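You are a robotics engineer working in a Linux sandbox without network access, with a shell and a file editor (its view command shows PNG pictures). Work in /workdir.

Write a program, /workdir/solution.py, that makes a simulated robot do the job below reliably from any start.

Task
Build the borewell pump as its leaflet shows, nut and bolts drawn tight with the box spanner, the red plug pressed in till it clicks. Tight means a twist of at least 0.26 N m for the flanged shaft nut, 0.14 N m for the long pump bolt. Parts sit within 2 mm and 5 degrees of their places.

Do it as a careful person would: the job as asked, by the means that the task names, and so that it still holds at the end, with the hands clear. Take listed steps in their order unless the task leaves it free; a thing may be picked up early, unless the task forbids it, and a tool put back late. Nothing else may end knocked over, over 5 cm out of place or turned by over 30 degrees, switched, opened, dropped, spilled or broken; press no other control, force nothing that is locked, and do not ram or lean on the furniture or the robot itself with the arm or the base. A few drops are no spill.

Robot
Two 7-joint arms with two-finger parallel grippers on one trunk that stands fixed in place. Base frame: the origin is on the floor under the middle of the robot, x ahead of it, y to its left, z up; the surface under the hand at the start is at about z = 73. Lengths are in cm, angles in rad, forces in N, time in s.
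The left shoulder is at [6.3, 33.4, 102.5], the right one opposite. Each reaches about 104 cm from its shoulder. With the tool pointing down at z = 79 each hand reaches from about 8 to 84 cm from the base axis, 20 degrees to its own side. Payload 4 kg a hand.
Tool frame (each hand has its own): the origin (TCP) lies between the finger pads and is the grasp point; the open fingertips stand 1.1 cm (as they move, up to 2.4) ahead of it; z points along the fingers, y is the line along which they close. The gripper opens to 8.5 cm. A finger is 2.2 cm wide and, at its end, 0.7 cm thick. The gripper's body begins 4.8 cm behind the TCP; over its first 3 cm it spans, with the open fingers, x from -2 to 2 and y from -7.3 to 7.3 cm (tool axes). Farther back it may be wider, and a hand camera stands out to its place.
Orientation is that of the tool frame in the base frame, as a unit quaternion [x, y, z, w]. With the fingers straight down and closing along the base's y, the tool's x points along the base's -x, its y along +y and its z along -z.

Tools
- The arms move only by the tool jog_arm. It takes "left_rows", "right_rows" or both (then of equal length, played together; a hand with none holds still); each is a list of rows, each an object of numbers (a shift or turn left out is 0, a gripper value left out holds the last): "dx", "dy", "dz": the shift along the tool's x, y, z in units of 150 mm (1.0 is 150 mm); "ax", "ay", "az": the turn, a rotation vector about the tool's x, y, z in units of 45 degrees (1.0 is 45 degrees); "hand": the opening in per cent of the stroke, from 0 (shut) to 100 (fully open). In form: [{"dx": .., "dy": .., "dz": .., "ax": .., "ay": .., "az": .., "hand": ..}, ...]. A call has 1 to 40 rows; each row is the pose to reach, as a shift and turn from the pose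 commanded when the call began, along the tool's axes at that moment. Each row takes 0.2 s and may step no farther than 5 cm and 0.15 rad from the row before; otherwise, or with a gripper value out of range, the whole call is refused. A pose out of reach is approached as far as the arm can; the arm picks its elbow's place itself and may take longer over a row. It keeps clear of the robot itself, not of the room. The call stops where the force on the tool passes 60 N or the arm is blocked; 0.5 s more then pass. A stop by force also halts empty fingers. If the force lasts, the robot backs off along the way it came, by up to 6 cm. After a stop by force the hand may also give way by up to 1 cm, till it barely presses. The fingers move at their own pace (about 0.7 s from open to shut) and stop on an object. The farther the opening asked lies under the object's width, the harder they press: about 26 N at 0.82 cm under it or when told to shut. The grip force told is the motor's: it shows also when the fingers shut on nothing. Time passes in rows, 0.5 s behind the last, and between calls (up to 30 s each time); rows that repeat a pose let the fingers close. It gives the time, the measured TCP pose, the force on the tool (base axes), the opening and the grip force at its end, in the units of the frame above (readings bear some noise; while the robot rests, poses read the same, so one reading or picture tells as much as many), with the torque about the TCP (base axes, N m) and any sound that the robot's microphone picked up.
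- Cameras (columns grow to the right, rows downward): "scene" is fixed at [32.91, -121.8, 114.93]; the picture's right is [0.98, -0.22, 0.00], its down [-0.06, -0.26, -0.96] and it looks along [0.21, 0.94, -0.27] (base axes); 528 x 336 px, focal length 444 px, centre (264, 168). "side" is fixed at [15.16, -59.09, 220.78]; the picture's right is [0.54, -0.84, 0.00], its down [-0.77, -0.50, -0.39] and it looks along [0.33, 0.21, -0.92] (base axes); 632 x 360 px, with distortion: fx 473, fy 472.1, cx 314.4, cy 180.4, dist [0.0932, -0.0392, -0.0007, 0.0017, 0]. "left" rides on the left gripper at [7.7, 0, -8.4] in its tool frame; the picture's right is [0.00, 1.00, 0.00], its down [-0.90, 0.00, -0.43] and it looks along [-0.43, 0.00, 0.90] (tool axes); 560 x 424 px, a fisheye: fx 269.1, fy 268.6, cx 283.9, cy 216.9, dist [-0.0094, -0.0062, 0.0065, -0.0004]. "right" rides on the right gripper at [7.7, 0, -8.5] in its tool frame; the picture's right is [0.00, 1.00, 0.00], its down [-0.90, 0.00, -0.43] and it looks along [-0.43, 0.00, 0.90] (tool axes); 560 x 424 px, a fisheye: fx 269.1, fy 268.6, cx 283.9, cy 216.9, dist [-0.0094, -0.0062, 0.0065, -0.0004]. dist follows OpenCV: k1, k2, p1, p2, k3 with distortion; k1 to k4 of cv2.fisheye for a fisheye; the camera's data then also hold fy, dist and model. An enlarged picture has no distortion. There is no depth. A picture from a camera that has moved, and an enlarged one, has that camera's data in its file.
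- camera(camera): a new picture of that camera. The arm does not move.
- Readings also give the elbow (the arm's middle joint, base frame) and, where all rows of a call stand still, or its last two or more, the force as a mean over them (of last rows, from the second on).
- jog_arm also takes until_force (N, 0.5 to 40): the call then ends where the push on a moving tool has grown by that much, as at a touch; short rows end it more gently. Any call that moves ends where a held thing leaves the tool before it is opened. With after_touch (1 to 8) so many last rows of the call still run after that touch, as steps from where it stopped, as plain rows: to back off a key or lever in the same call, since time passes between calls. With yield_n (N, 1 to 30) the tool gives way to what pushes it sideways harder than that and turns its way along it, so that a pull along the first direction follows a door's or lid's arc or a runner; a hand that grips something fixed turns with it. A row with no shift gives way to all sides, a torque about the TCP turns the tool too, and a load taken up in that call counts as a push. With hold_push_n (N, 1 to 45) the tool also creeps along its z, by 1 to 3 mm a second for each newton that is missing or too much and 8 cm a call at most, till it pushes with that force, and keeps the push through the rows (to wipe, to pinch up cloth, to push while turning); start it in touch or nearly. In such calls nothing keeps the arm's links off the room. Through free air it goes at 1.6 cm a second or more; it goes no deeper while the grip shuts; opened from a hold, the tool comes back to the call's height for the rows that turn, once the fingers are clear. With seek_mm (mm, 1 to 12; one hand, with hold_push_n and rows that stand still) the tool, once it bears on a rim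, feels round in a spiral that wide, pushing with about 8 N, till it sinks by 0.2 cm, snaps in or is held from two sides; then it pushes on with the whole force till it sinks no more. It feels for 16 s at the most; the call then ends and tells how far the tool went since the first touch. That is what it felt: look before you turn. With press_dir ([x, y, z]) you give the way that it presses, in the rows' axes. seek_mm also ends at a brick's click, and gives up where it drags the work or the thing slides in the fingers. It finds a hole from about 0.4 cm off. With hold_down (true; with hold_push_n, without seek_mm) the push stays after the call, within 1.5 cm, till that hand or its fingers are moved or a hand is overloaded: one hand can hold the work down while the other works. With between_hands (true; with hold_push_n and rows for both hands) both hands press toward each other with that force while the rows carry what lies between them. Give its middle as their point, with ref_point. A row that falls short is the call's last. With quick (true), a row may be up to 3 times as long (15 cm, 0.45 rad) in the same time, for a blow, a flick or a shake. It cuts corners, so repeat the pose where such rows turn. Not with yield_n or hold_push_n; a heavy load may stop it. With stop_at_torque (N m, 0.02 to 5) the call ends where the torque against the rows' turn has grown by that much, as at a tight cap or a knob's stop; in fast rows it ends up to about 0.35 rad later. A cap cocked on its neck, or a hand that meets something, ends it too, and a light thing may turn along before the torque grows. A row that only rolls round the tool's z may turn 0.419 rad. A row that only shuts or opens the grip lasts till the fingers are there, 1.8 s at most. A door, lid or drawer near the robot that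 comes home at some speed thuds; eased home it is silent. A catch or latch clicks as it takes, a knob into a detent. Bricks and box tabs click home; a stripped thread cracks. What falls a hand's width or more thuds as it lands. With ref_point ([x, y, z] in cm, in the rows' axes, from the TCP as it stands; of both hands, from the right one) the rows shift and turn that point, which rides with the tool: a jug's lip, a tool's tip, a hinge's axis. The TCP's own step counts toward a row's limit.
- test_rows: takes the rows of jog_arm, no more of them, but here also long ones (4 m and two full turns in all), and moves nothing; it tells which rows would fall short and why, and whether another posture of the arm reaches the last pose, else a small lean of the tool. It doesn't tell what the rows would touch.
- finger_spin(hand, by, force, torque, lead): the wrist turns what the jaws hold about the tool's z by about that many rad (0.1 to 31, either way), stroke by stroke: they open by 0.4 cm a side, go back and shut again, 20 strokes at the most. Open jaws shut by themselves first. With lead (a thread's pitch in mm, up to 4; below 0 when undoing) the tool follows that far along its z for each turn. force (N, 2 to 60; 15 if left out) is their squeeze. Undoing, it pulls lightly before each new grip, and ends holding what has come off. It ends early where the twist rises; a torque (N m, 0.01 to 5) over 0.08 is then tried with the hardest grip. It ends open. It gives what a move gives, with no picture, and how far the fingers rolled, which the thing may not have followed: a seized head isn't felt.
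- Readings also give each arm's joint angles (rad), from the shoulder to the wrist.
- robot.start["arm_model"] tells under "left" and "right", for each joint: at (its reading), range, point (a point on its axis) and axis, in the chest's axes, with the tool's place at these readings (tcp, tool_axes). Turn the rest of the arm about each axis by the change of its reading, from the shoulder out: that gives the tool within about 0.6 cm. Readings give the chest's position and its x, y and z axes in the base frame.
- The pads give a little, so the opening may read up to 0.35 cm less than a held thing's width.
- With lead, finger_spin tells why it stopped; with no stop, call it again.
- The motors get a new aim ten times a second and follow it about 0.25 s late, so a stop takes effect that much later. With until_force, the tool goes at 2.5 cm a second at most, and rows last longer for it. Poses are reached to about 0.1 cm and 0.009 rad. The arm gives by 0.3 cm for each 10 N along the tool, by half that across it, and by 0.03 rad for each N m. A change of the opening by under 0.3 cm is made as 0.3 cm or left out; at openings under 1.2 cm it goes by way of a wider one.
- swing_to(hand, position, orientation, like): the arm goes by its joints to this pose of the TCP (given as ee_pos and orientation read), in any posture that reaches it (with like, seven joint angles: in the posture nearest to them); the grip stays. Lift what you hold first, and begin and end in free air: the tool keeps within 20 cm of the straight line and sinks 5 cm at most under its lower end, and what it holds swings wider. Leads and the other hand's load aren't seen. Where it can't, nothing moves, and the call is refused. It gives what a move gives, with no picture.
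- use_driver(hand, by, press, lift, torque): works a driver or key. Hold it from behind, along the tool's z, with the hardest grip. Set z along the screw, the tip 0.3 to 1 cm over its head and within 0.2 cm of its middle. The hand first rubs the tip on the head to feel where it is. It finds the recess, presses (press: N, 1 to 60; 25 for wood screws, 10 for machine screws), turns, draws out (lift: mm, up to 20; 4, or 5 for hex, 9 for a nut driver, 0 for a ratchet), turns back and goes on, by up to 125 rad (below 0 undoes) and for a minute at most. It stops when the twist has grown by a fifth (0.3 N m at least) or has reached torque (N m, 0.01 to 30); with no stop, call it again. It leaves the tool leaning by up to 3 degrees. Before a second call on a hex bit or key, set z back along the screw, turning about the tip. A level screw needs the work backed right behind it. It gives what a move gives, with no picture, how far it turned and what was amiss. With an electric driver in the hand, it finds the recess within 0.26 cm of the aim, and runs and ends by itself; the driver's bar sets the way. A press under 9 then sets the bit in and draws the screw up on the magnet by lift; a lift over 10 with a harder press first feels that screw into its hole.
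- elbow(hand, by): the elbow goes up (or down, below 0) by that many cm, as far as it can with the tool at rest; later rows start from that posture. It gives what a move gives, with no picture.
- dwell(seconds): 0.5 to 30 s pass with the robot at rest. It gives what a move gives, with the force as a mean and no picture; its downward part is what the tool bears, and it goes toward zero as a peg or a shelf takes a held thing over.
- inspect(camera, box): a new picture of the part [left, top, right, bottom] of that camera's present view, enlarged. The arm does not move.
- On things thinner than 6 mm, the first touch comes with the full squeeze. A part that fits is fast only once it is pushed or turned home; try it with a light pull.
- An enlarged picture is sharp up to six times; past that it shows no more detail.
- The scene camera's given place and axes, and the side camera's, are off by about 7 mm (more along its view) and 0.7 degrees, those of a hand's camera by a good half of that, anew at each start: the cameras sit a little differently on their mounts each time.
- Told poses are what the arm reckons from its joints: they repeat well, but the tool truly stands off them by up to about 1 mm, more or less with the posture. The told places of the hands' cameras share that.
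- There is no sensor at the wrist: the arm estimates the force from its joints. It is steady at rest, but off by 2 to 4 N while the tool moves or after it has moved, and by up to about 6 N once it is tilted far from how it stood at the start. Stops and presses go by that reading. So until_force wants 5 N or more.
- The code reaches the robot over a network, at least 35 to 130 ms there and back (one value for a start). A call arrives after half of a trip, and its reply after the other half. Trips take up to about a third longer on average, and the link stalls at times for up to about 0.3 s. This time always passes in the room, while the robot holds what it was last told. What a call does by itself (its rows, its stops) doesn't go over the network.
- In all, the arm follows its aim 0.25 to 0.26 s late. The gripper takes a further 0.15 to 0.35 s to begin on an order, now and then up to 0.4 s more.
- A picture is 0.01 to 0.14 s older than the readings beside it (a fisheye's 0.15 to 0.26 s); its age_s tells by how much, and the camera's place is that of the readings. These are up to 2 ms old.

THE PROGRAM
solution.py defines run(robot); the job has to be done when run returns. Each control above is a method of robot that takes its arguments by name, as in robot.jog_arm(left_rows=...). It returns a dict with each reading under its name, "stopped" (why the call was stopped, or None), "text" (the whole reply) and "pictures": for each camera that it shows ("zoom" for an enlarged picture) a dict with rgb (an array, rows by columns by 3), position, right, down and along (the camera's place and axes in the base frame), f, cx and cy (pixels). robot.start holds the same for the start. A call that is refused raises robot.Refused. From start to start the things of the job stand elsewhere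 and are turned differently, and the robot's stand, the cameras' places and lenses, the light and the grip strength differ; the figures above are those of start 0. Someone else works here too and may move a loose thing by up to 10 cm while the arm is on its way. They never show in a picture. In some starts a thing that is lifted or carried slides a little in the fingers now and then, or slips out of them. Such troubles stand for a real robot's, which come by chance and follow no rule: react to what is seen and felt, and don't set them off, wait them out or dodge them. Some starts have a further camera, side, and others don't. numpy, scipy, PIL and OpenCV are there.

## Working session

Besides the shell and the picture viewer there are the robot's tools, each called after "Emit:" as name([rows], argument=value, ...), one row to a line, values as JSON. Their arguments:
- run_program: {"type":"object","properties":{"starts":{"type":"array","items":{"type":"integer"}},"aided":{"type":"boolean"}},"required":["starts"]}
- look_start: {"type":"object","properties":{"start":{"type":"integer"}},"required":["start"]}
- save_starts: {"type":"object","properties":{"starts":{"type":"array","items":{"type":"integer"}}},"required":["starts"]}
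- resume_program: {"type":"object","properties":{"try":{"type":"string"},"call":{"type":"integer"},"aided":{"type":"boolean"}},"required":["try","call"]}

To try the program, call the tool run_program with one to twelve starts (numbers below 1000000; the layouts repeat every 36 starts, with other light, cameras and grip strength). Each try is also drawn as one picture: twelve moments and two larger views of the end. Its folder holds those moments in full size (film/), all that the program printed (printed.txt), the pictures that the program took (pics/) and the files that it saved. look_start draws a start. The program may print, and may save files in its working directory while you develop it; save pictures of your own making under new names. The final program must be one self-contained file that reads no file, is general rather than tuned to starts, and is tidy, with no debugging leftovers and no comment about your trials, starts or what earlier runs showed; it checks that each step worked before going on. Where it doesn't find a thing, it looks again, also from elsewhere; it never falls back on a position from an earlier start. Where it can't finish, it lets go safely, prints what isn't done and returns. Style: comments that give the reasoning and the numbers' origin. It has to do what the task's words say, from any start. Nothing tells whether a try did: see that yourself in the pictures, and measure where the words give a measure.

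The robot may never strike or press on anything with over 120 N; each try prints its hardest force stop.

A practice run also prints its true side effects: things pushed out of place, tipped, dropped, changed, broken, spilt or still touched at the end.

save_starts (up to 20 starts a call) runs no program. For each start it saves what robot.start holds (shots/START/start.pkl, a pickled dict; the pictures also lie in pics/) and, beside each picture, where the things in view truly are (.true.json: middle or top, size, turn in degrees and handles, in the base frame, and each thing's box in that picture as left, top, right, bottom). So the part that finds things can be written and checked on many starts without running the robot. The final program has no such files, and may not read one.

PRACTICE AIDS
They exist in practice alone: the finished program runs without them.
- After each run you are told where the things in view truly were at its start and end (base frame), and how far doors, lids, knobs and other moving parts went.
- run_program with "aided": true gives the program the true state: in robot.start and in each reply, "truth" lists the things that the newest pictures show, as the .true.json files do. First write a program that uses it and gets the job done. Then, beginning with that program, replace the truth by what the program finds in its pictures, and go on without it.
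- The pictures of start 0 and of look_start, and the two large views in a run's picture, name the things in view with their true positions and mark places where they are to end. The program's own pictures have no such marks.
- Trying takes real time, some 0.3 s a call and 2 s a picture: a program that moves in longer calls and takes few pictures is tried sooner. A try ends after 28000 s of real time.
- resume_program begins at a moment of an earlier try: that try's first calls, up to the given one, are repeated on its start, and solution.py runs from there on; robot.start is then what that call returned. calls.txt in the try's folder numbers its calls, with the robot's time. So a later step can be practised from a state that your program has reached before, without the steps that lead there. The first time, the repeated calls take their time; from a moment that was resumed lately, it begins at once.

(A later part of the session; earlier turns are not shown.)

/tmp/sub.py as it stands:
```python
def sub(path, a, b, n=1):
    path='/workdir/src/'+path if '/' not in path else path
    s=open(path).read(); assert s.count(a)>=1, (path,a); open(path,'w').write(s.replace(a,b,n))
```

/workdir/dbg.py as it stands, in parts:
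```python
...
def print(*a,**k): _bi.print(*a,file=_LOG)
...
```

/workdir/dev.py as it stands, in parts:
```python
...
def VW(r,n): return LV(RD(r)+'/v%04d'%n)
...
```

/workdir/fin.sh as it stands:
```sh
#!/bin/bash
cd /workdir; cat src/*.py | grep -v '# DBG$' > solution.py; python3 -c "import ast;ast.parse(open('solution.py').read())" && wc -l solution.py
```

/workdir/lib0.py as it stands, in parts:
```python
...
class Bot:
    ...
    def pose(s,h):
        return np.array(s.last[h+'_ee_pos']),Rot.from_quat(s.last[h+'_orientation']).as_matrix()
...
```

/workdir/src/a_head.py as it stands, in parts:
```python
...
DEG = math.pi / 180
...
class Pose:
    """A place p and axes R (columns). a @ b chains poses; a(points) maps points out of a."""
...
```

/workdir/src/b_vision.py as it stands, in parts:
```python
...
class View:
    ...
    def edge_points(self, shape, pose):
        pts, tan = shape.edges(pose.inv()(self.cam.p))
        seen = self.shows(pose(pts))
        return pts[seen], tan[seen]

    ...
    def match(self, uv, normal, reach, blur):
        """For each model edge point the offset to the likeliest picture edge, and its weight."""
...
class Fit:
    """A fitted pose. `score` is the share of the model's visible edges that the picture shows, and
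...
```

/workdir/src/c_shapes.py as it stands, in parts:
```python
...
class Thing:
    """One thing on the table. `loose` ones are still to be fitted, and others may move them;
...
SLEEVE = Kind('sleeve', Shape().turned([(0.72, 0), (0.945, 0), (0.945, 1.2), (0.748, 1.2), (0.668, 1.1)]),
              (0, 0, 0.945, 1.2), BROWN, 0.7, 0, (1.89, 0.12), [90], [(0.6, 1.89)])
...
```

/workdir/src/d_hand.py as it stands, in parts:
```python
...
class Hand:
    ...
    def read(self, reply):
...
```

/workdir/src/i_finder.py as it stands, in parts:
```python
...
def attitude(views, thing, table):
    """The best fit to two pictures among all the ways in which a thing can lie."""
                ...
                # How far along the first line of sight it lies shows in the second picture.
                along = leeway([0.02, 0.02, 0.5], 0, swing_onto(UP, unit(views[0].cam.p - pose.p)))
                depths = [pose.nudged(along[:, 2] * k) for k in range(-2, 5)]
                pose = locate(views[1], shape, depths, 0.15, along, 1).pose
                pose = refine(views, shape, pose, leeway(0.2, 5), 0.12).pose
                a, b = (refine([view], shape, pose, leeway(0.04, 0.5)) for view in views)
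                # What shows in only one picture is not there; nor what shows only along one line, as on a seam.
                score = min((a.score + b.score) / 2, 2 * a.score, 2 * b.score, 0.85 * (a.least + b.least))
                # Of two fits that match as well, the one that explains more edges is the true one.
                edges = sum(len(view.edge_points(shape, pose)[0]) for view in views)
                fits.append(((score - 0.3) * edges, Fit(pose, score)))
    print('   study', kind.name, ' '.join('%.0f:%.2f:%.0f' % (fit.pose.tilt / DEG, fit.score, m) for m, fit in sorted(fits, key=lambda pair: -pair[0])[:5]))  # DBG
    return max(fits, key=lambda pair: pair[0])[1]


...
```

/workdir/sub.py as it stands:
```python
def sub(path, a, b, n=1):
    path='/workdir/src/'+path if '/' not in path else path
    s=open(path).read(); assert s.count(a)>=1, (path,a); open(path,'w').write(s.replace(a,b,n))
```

```bash
cd /workdir && cat > t33.py <<'E'
import glob,re
rests={'sleeve':[0,90,180],'washer':[0,90,180],'impeller':[0,90,180],'bowl':[0,90,180],'nut':[0,116,180],'valve body':[0,90,180],'poppet':[0,127,180],'head':[0,90,124,180],'plug':[0,50,90,180]}
n=0;tot=0
for f in sorted(glob.glob('runs/0[5-9]*/log.txt')):
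    L=open(f).read().split('\n')
    for i,l in enumerate(L):
        m=re.match(r'   study ([a-z ]+?) ((?:-?\d+:-?[\d.]+:-?\d+ ?)+)$',l)
        if not m or m[1] not in rests: continue
        k=m[1]; c=[tuple(map(float,x.split(':'))) for x in m[2].split()]
        if c[0][1]<0.35: continue
        tot+=1
        if min(abs(c[0][0]-r) for r in rests[k])>=6:
            nxt=[x for x in L[i+1:i+9] if re.search('SLIP|missed|AGAIN|==|held',x)]
            print(f[5:-8],k,m[2],'|',L[i+1][L[i+1].find('mid'):][:44],'|',nxt[0][:30] if nxt else '')
print(tot)
E
python3 t33.py
```

```text
051_start5 nut 22:0.56:168 21:0.45:97 177:0.29:-7 178:0.29:-7 6:0.26:-25 | mid [63.87 -9.79 74.39] low 0.52 |   #264 held NUT 0.67 d [-0.   
053_start5 nut 22:0.52:141 19:0.39:59 179:0.30:-1 179:0.29:-6 115:0.26:-22 | mid [63.86 -9.75 74.39] low 0.58 |   #462 held NUT 0.67 d [-0.01 
054_start5 nut 22:0.56:168 22:0.48:114 177:0.29:-5 179:0.29:-7 22:0.29:-8 | mid [63.87 -9.78 74.35] low 0.49 |   #293 held NUT 0.69 d [-0.03 
057_start13 washer 27:0.36:20 20:0.30:-2 18:0.27:-11 0:0.24:-20 89:0.20:-22 | mid [62.94 -4.6  74.5 ] low 0.63 |    missed 2.08 [0. 0. 0.]
057_start17 washer 16:0.49:67 4:0.47:61 9:0.43:47 11:0.38:28 86:0.34:13 | mid [63.95 -3.68 74.58] low 0.98 |   #117 held WASHER 0.66 d [ 0.
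058_start3 washer 14:0.61:109 14:0.60:104 8:0.41:39 13:0.35:16 34:0.27:-10 | mid [60.86 -9.74 73.36] low -0.18 |    missed 1.95 [ 0.   0.  -0.2
058_start3 washer 14:0.55:89 7:0.40:38 15:0.34:14 19:0.32:5 17:0.29:-3 | mid [60.9  -9.31 73.38] low -0.18 | GOT washer 1 calls 34 held 2.9
061_start5 nut 22:0.56:169 21:0.32:11 34:0.29:-5 39:0.29:-9 178:0.27:-13 | mid [63.86 -9.77 74.42] low 0.55 |   #303 held NUT 0.64 d [-0.07 
063_start41 nut 22:0.53:150 22:0.43:88 178:0.27:-16 178:0.26:-18 38:0.27:-21 | mid [63.92 -9.82 74.37] low 0.57 |   #301 held NUT 0.69 d [-0.04 
069_start74 sleeve 16:0.61:103 1:0.58:102 16:0.51:78 18:0.47:60 15:0.42:44 | mid [89.27  3.17 73.04] low -0.77 |    missed 0.93 [0.368 0.026 0.
069_start77 nut 22:0.55:161 21:0.32:15 37:0.28:-13 179:0.27:-14 38:0.27:-17 | mid [63.94 -9.86 74.46] low 0.52 |   #349 held NUT 0.68 d [-0.07 
073_start12 washer 6:0.49:65 20:0.40:35 21:0.38:30 16:0.38:27 16:0.37:25 | mid [67.37 -7.37 73.17] low -0.28 | 
073_start39 nut 25:0.55:157 25:0.55:153 30:0.44:86 35:0.34:25 61:0.30:-0 | mid [ 63.33 -15.56  73.99] low 0.19 | 
073_start76 nut 15:0.50:137 16:0.48:123 17:0.45:106 175:0.44:68 178:0.42:59 | mid [ 68.36 -16.34  73.86] low 0.12 | 
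073_start76 nut 16:0.46:114 18:0.43:91 18:0.34:26 3:0.33:23 158:0.34:20 | mid [ 68.37 -16.3   73.92] low 0.17 | 
073_start76 nut 163:0.51:90 164:0.50:80 141:0.40:45 158:0.38:34 141:0.38:34 | mid [ 68.58 -16.49  73.08] low -0.56 | 
073_start76 nut 15:0.46:113 17:0.43:93 177:0.41:52 180:0.38:41 159:0.32:9 | mid [ 68.47 -16.29  73.9 ] low 0.16 | 
073_start76 nut 16:0.46:111 16:0.45:111 178:0.41:53 179:0.38:38 159:0.33:12 | mid [ 68.46 -16.26  73.94] low 0.20 | 
073_start85 washer 6:0.46:59 7:0.46:58 14:0.39:31 18:0.35:16 15:0.32:8 | mid [ 59.28 -10.16  73.14] low -0.19 | GOT washer 3 calls 57 held 3.0
074_start12 nut 11:0.49:161 12:0.39:76 157:0.29:-4 158:0.29:-8 161:0.28:-11 | mid [ 62.1  -11.54  73.74] low -0.03 | GOT nut 1 calls 78 held 1.00
074_start12 nut 65:0.52:149 62:0.36:39 36:0.21:-59 117:0.19:-73 116:0.18:-74 | mid [64.91 -5.6  74.74] low 0.57 | 
074_start12 nut 65:0.50:133 64:0.38:58 113:0.24:-39 112:0.23:-48 41:0.22:-56 | mid [64.93 -5.57 74.74] low 0.57 | 
074_start12 nut 64:0.45:101 64:0.37:51 113:0.26:-30 112:0.25:-36 112:0.25:-37 | mid [64.92 -5.59 74.69] low 0.52 | 
074_start12 nut 64:0.49:129 64:0.38:57 113:0.27:-22 112:0.26:-28 118:0.21:-60 | mid [64.93 -5.6  74.71] low 0.54 | 
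074_start12 nut 64:0.48:126 64:0.39:59 112:0.26:-31 140:0.21:-56 118:0.20:-64 | mid [64.93 -5.58 74.66] low 0.49 | 
074_start12 nut 64:0.46:109 64:0.35:32 113:0.25:-32 112:0.25:-38 112:0.23:-49 | mid [64.93 -5.6  74.61] low 0.45 | == nut at call 497 t 1346
074_start12 nut 64:0.49:132 64:0.38:56 114:0.30:0 112:0.25:-33 140:0.21:-54 | mid [64.93 -5.58 74.66] low 0.49 | == nut at call 497 t 1346
074_start76 nut 9:0.54:201 176:0.42:70 12:0.38:62 179:0.40:60 19:0.36:47 | mid [ 67.06 -17.41  73.61] low -0.05 | GOT nut 1 calls 78 held 1.00
074_start76 nut 12:0.46:133 176:0.42:70 3:0.38:65 177:0.41:65 3:0.33:22 | mid [ 67.06 -17.22  73.66] low -0.05 | GOT nut 4 calls 158 held 1.00
074_start85 nut 19:0.51:166 20:0.43:102 23:0.31:9 37:0.27:-19 178:0.26:-21 | mid [ 62.6  -11.88  73.73] low -0.03 | GOT nut 1 calls 78 held 0.99
074_start85 nut 8:0.60:204 10:0.54:162 12:0.53:152 8:0.39:63 178:0.27:-19 | mid [ 62.37 -12.75  73.56] low -0.05 | GOT nut 2 calls 81 held 0.99
074_start85 nut 22:0.56:187 22:0.44:104 31:0.34:25 3:0.29:-10 33:0.27:-25 | mid [63.15 -9.84 74.24] low 0.43 | GOT nut 3 calls 16 held 0.99
074_start85 nut 8:0.51:170 7:0.33:25 20:0.30:1 178:0.30:-1 19:0.30:-2 | mid [ 61.95 -12.67  73.51] low -0.10 | GOT nut 4 calls 52 held 0.99
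075_start113 nut 22:0.58:203 23:0.43:93 6:0.31:6 5:0.30:3 177:0.30:-1 | mid [63.95 -9.88 74.38] low 0.52 |   #304 held NUT 0.68 d [-0.02 
075_start119 impeller 21:0.54:117 22:0.37:35 4:0.34:17 17:0.28:-8 15:0.28:-9 | mid [ 52.76 -17.12  74.33] low -0.12 |   #269 held IMPELLER 0.66 d [ 
080_start131 sleeve 13:0.63:110 1:0.58:101 15:0.52:81 20:0.50:72 18:0.37:24 | mid [84.89  3.71 72.95] low -0.87 |   #311 t647 jog_arm {} | heard
690
```

```bash
cd /workdir && cat t32.py | head -40; grep -n "def \|^class" dev.py | head -30; grep -n "study sleeve 0.61" runs/069_start74/log.txt | cut -c1-120
```

```text
exec(open('dev.py').read())
import re
def one(r,n):
    vs=[VW(r,n),VW(r,n+2)]; pose,g=FT(r,n,'SPANNER'); tool=vs[0].tool
    h=math.atan2(tool.R[0,1],-tool.R[1,1]); p=measure_load(vs,SPANNER,g,h)
    if p is None: return None,pose,g,0,vs
    return p,pose,g,refine(vs,TUBE,p,leeway(0.01,0.1),0.03).score,vs
p,pose,g,s,vs=one('77.29',582); print(dd(p,g),s); tile([overlay(v,TUBE,p) for v in vs],2,'v/a.png')
p,pose,g,s,vs=one('77.29',558); print(dd(p,g),s)
sc=[]
for d in sorted(glob.glob('runs/07[25]_*')):
    r=d[5:8]+'.'+d.split('start')[1]
    for n in [int(x) for x in re.findall(r'#(\d+) held SPANNER',open(d+'/log.txt').read())][::2]:
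        p,pose,g,s,vs=one(r,n); sc.append(s)
        if p is None or np.linalg.norm(p.p-pose.p)>0.12: print(r,n,'%.2f'%s,None if p is None else dd(p,g),dd(pose,g))
print(len(sc),np.percentile(sc,[0,5,50]))
5:def L(f): return pickle.load(open(f+'.pkl','rb'))
6:def overlay(view,shape,pose,gain=1.0,up=1,col=(0,255,0),im=None):
14:def tile(ims,cols,out):
19:def label(im,t): cv2.putText(im,t,(4,14),0,0.5,(255,255,0),1,cv2.LINE_AA); return im
20:def P6(x): return Pose(x[:3],spin(x[3:]))
21:def bundle(pics,build,D,poses,pose_of,pose_sig,fix0=None,fix_sig=(.4,.4,.4,.007,.007,.007),dsig=0.15,fixed=(),tool_sig=(.03,.0005),reach=(0.12,0.08,0.05,0.03,0.02,0.02),tools=None,verbose=True):
27:    def state(x):
40:        def res(x,dims=False):
63:def rect(view,O,U,V,ur,vr,s=100,gain=1.0,step=0.5):
77:def ray(view,uv):
80:def tri(*obs):
85:def onz(v,uv,z):
87:def LV(f):
92:def truth(k):
97:def RD(r):
99:def VW(r,n): return LV(RD(r)+'/v%04d'%n)
100:def FT(r,n,name):
102:def dd(a,b): return (a.beyond(b)/np.repeat([1,DEG],3)).round(2)
103:def CK(r,n):
106:    def dec(x):
116:def plan_map(f,out='/workdir/v/a.png',margin=0.0,extra=()):
93:  #266,270 study sleeve 0.61 tilt 16 mid [89.27  3.17 73.04] low -0.77
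116:  #370,381 study sleeve 0.61 tilt 91 mid [77.34 10.62 73.87] low -0.06
```

```bash
cd /workdir && python3 - <<'E'
from sub import sub
sub('i_finder.py','''                # Of two fits that match as well, the one that explains more edges is the true one.
                edges = sum(len(view.edge_points(shape, pose)[0]) for view in views)
                fits.append(((score - 0.3) * edges, Fit(pose, score)))
''','''                # Of two fits that match as well, the true one explains more edges and is not sunk into the table.
                edges = sum(len(view.edge_points(shape, pose)[0]) for view in views)
                sunk = max(table - 0.3 - pose(kind.points)[:, 2].min(), 0)
                fits.append(((score - 0.3 - 0.2 * sunk) * edges, Fit(pose, score)))
''')
E
head -4 dev.py | cut -c1-200; cat > t34.py <<'E'
exec(open('dev.py').read())
for r,a,b,mid in (('80.131',298,302,(84.1,5.6)),('69.74',266,270,(89,3)),('80.131',270,274,(81.6,-1))):
    vs=[VW(r,a),VW(r,b)]
    fit=attitude(vs,Thing(SLEEVE,Pose([*mid,73.03])),73.03); print(fit.pose.p,fit.pose.tilt/DEG,fit.score)
E
python3 t34.py
```

```text
import pickle, glob, json, sys, os, time
import numpy as np, cv2
np.set_printoptions(precision=3,suppress=True,linewidth=160)
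for f in sorted(glob.glob('/workdir/src/*.py')): exec(compile(open(f).read(),f,'exec'))
   study sleeve 1:0.57:83 13:0.64:74 17:0.52:51 19:0.45:28 18:0.37:14
[84.739  3.597 72.549] 1.3328490058185776 0.5709546548346365
   study sleeve 1:0.58:103 16:0.57:49 16:0.52:37 17:0.48:26 15:0.44:22
[89.019  3.059 72.811] 1.1651190596577439 0.5816106040463315
   study sleeve 1:0.59:99 15:0.39:27 18:0.36:22 17:0.34:13 18:0.32:-6
[81.648 -1.001 72.926] 0.6692412216584416 0.5876365776416227
```

```bash
cd /workdir && rm -rf src_old13 && cp -r src src_old13 && ./fin.sh && awk 'length>120{print FILENAME": "FNR}' solution.py; grep -n "print(" solution.py; grep -niE "DBG|trial|start [0-9]|earlier run|_tb|mark\(self|open\(" solution.py; python3 -m pyflakes solution.py 2>&1 | head; cat src/a_head.py | head -60; cat src/k_run.py src/e_calib.py
```

```text
2272 solution.py
2260:                print(f'While the hand was being taken clear: {mishap}.')
2269:        print(f'Stopped: {mishap}. Not done: ' + ', '.join(name for name, _ in steps) + '.')
2271:        print('The pump is built.')
python3.13: No module named pyflakes
"""Builds the borewell pump of the leaflet.

The right hand's camera does all the seeing. A round of pictures finds the things by their colours.
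Each part is then measured from close by, taken, and measured again in the fingers, in one picture
with the place that it goes to; it is lowered by feel, and checked where it sits. Nut and bolts are
run down with the fingers and drawn tight with the box spanner. The left arm only brings out parts
that the right one cannot get at. Lengths are in cm, angles in rad unless a comment says degrees.
"""
import contextlib
import itertools
import math

import cv2
import numpy as np
from scipy.ndimage import map_coordinates
from scipy.optimize import least_squares
from scipy.spatial.transform import Rotation

UP = np.array([0.0, 0.0, 1.0])
DEG = math.pi / 180


class Trouble(Exception):
    """A step cannot be done; the text says why."""


class Slipped(Trouble):
    """What the fingers held has left them."""


class Blocked(Trouble):
    """The arm cannot get to a pose; another one may do."""


# ---------------------------------------------------------------- poses

def spin(vector):
    return Rotation.from_rotvec(vector).as_matrix()


def about_z(angle):
    return spin(UP * angle)


def wrap(angle, period=2 * math.pi):
    return (angle + period / 2) % period - period / 2


def unit(v):
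    return v / (np.linalg.norm(v, axis=-1, keepdims=True) + 1e-12)


def level(heading):
    return np.array([math.cos(heading), math.sin(heading), 0.0])


def swing_onto(a, b):
    """The least turn that takes the unit vector a to b."""
    axis = np.cross(a, b)
    if np.linalg.norm(axis) < 1e-9:


def run(robot):
    builder = Builder(robot)
    steps = builder.steps()
    try:
        builder.build(steps)
    except builder.mishaps as mishap:
        print(f'Stopped: {mishap}. Not done: ' + ', '.join(name for name, _ in steps) + '.')
    else:
        print('The pump is built.')
    builder.withdraw()


def calibrate(hand, base):
    """Finds how the hand's camera truly sits, from views of the base with the hand turned and
    leaned in several ways: only the true mount makes them all agree. Gives the base's pose."""
    views = []
    for turn, lean in ((60, 25), (90, 0), (30, 48), (0, 25), (-35, 25), (-60, 48), (-70, 25), (-90, 0), (0, 0)):
        tool = hand.facing(base.p + 5 * UP, 27, turn * DEG, lean * DEG)
        if hand.bend(tool) is not None:
            hand.travel(tool)
            views.append(hand.look(base.p + 5 * UP, 8.5))
    for span, loose in ((2.6, 0.6), (0.4, 0.3)):
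        fits = []
        for view in views:
            view.cam = view.told @ hand.fix
            guesses = [base.moved(k * loose * unit(view.cam.p - base.p)) for k in range(-3, 4)]
            fit = locate(view, BASE.shape, guesses, span, leeway(loose, 1.0), 3)
            if fit.score > 0.4:
                # The told pose of the tool is itself off by some 0.5 mm and 0.07 degrees.
                noise = fit.cov + leeway(0.05, 0.07) ** 2
                fits.append((view.told, view.cam.inv() @ fit.pose, np.linalg.inv(np.linalg.cholesky(noise))))
        if len(fits) < 4:
            raise Trouble('the base does not show clearly enough to set the camera by')

        def unpack(x):
            return Pose(x[:3], spin(x[3:6])), Pose(base.p + x[6:9], about_z(base.yaw + x[9]))

        def misfit(x):
            fix, pose = unpack(x)
            prior = x[:6] / np.repeat([0.6, 0.6 * DEG], 3)  # How far the cameras are said to be off.
            return np.concatenate([prior] + [white @ (told @ fix @ seen).beyond(pose) for told, seen, white in fits])

        hand.fix, base = unpack(least_squares(misfit, np.zeros(10), loss='soft_l1', f_scale=2).x)
    return base
```

```bash
cd /workdir && cp solution.py final_v2.py
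```

```text
(no output)
```

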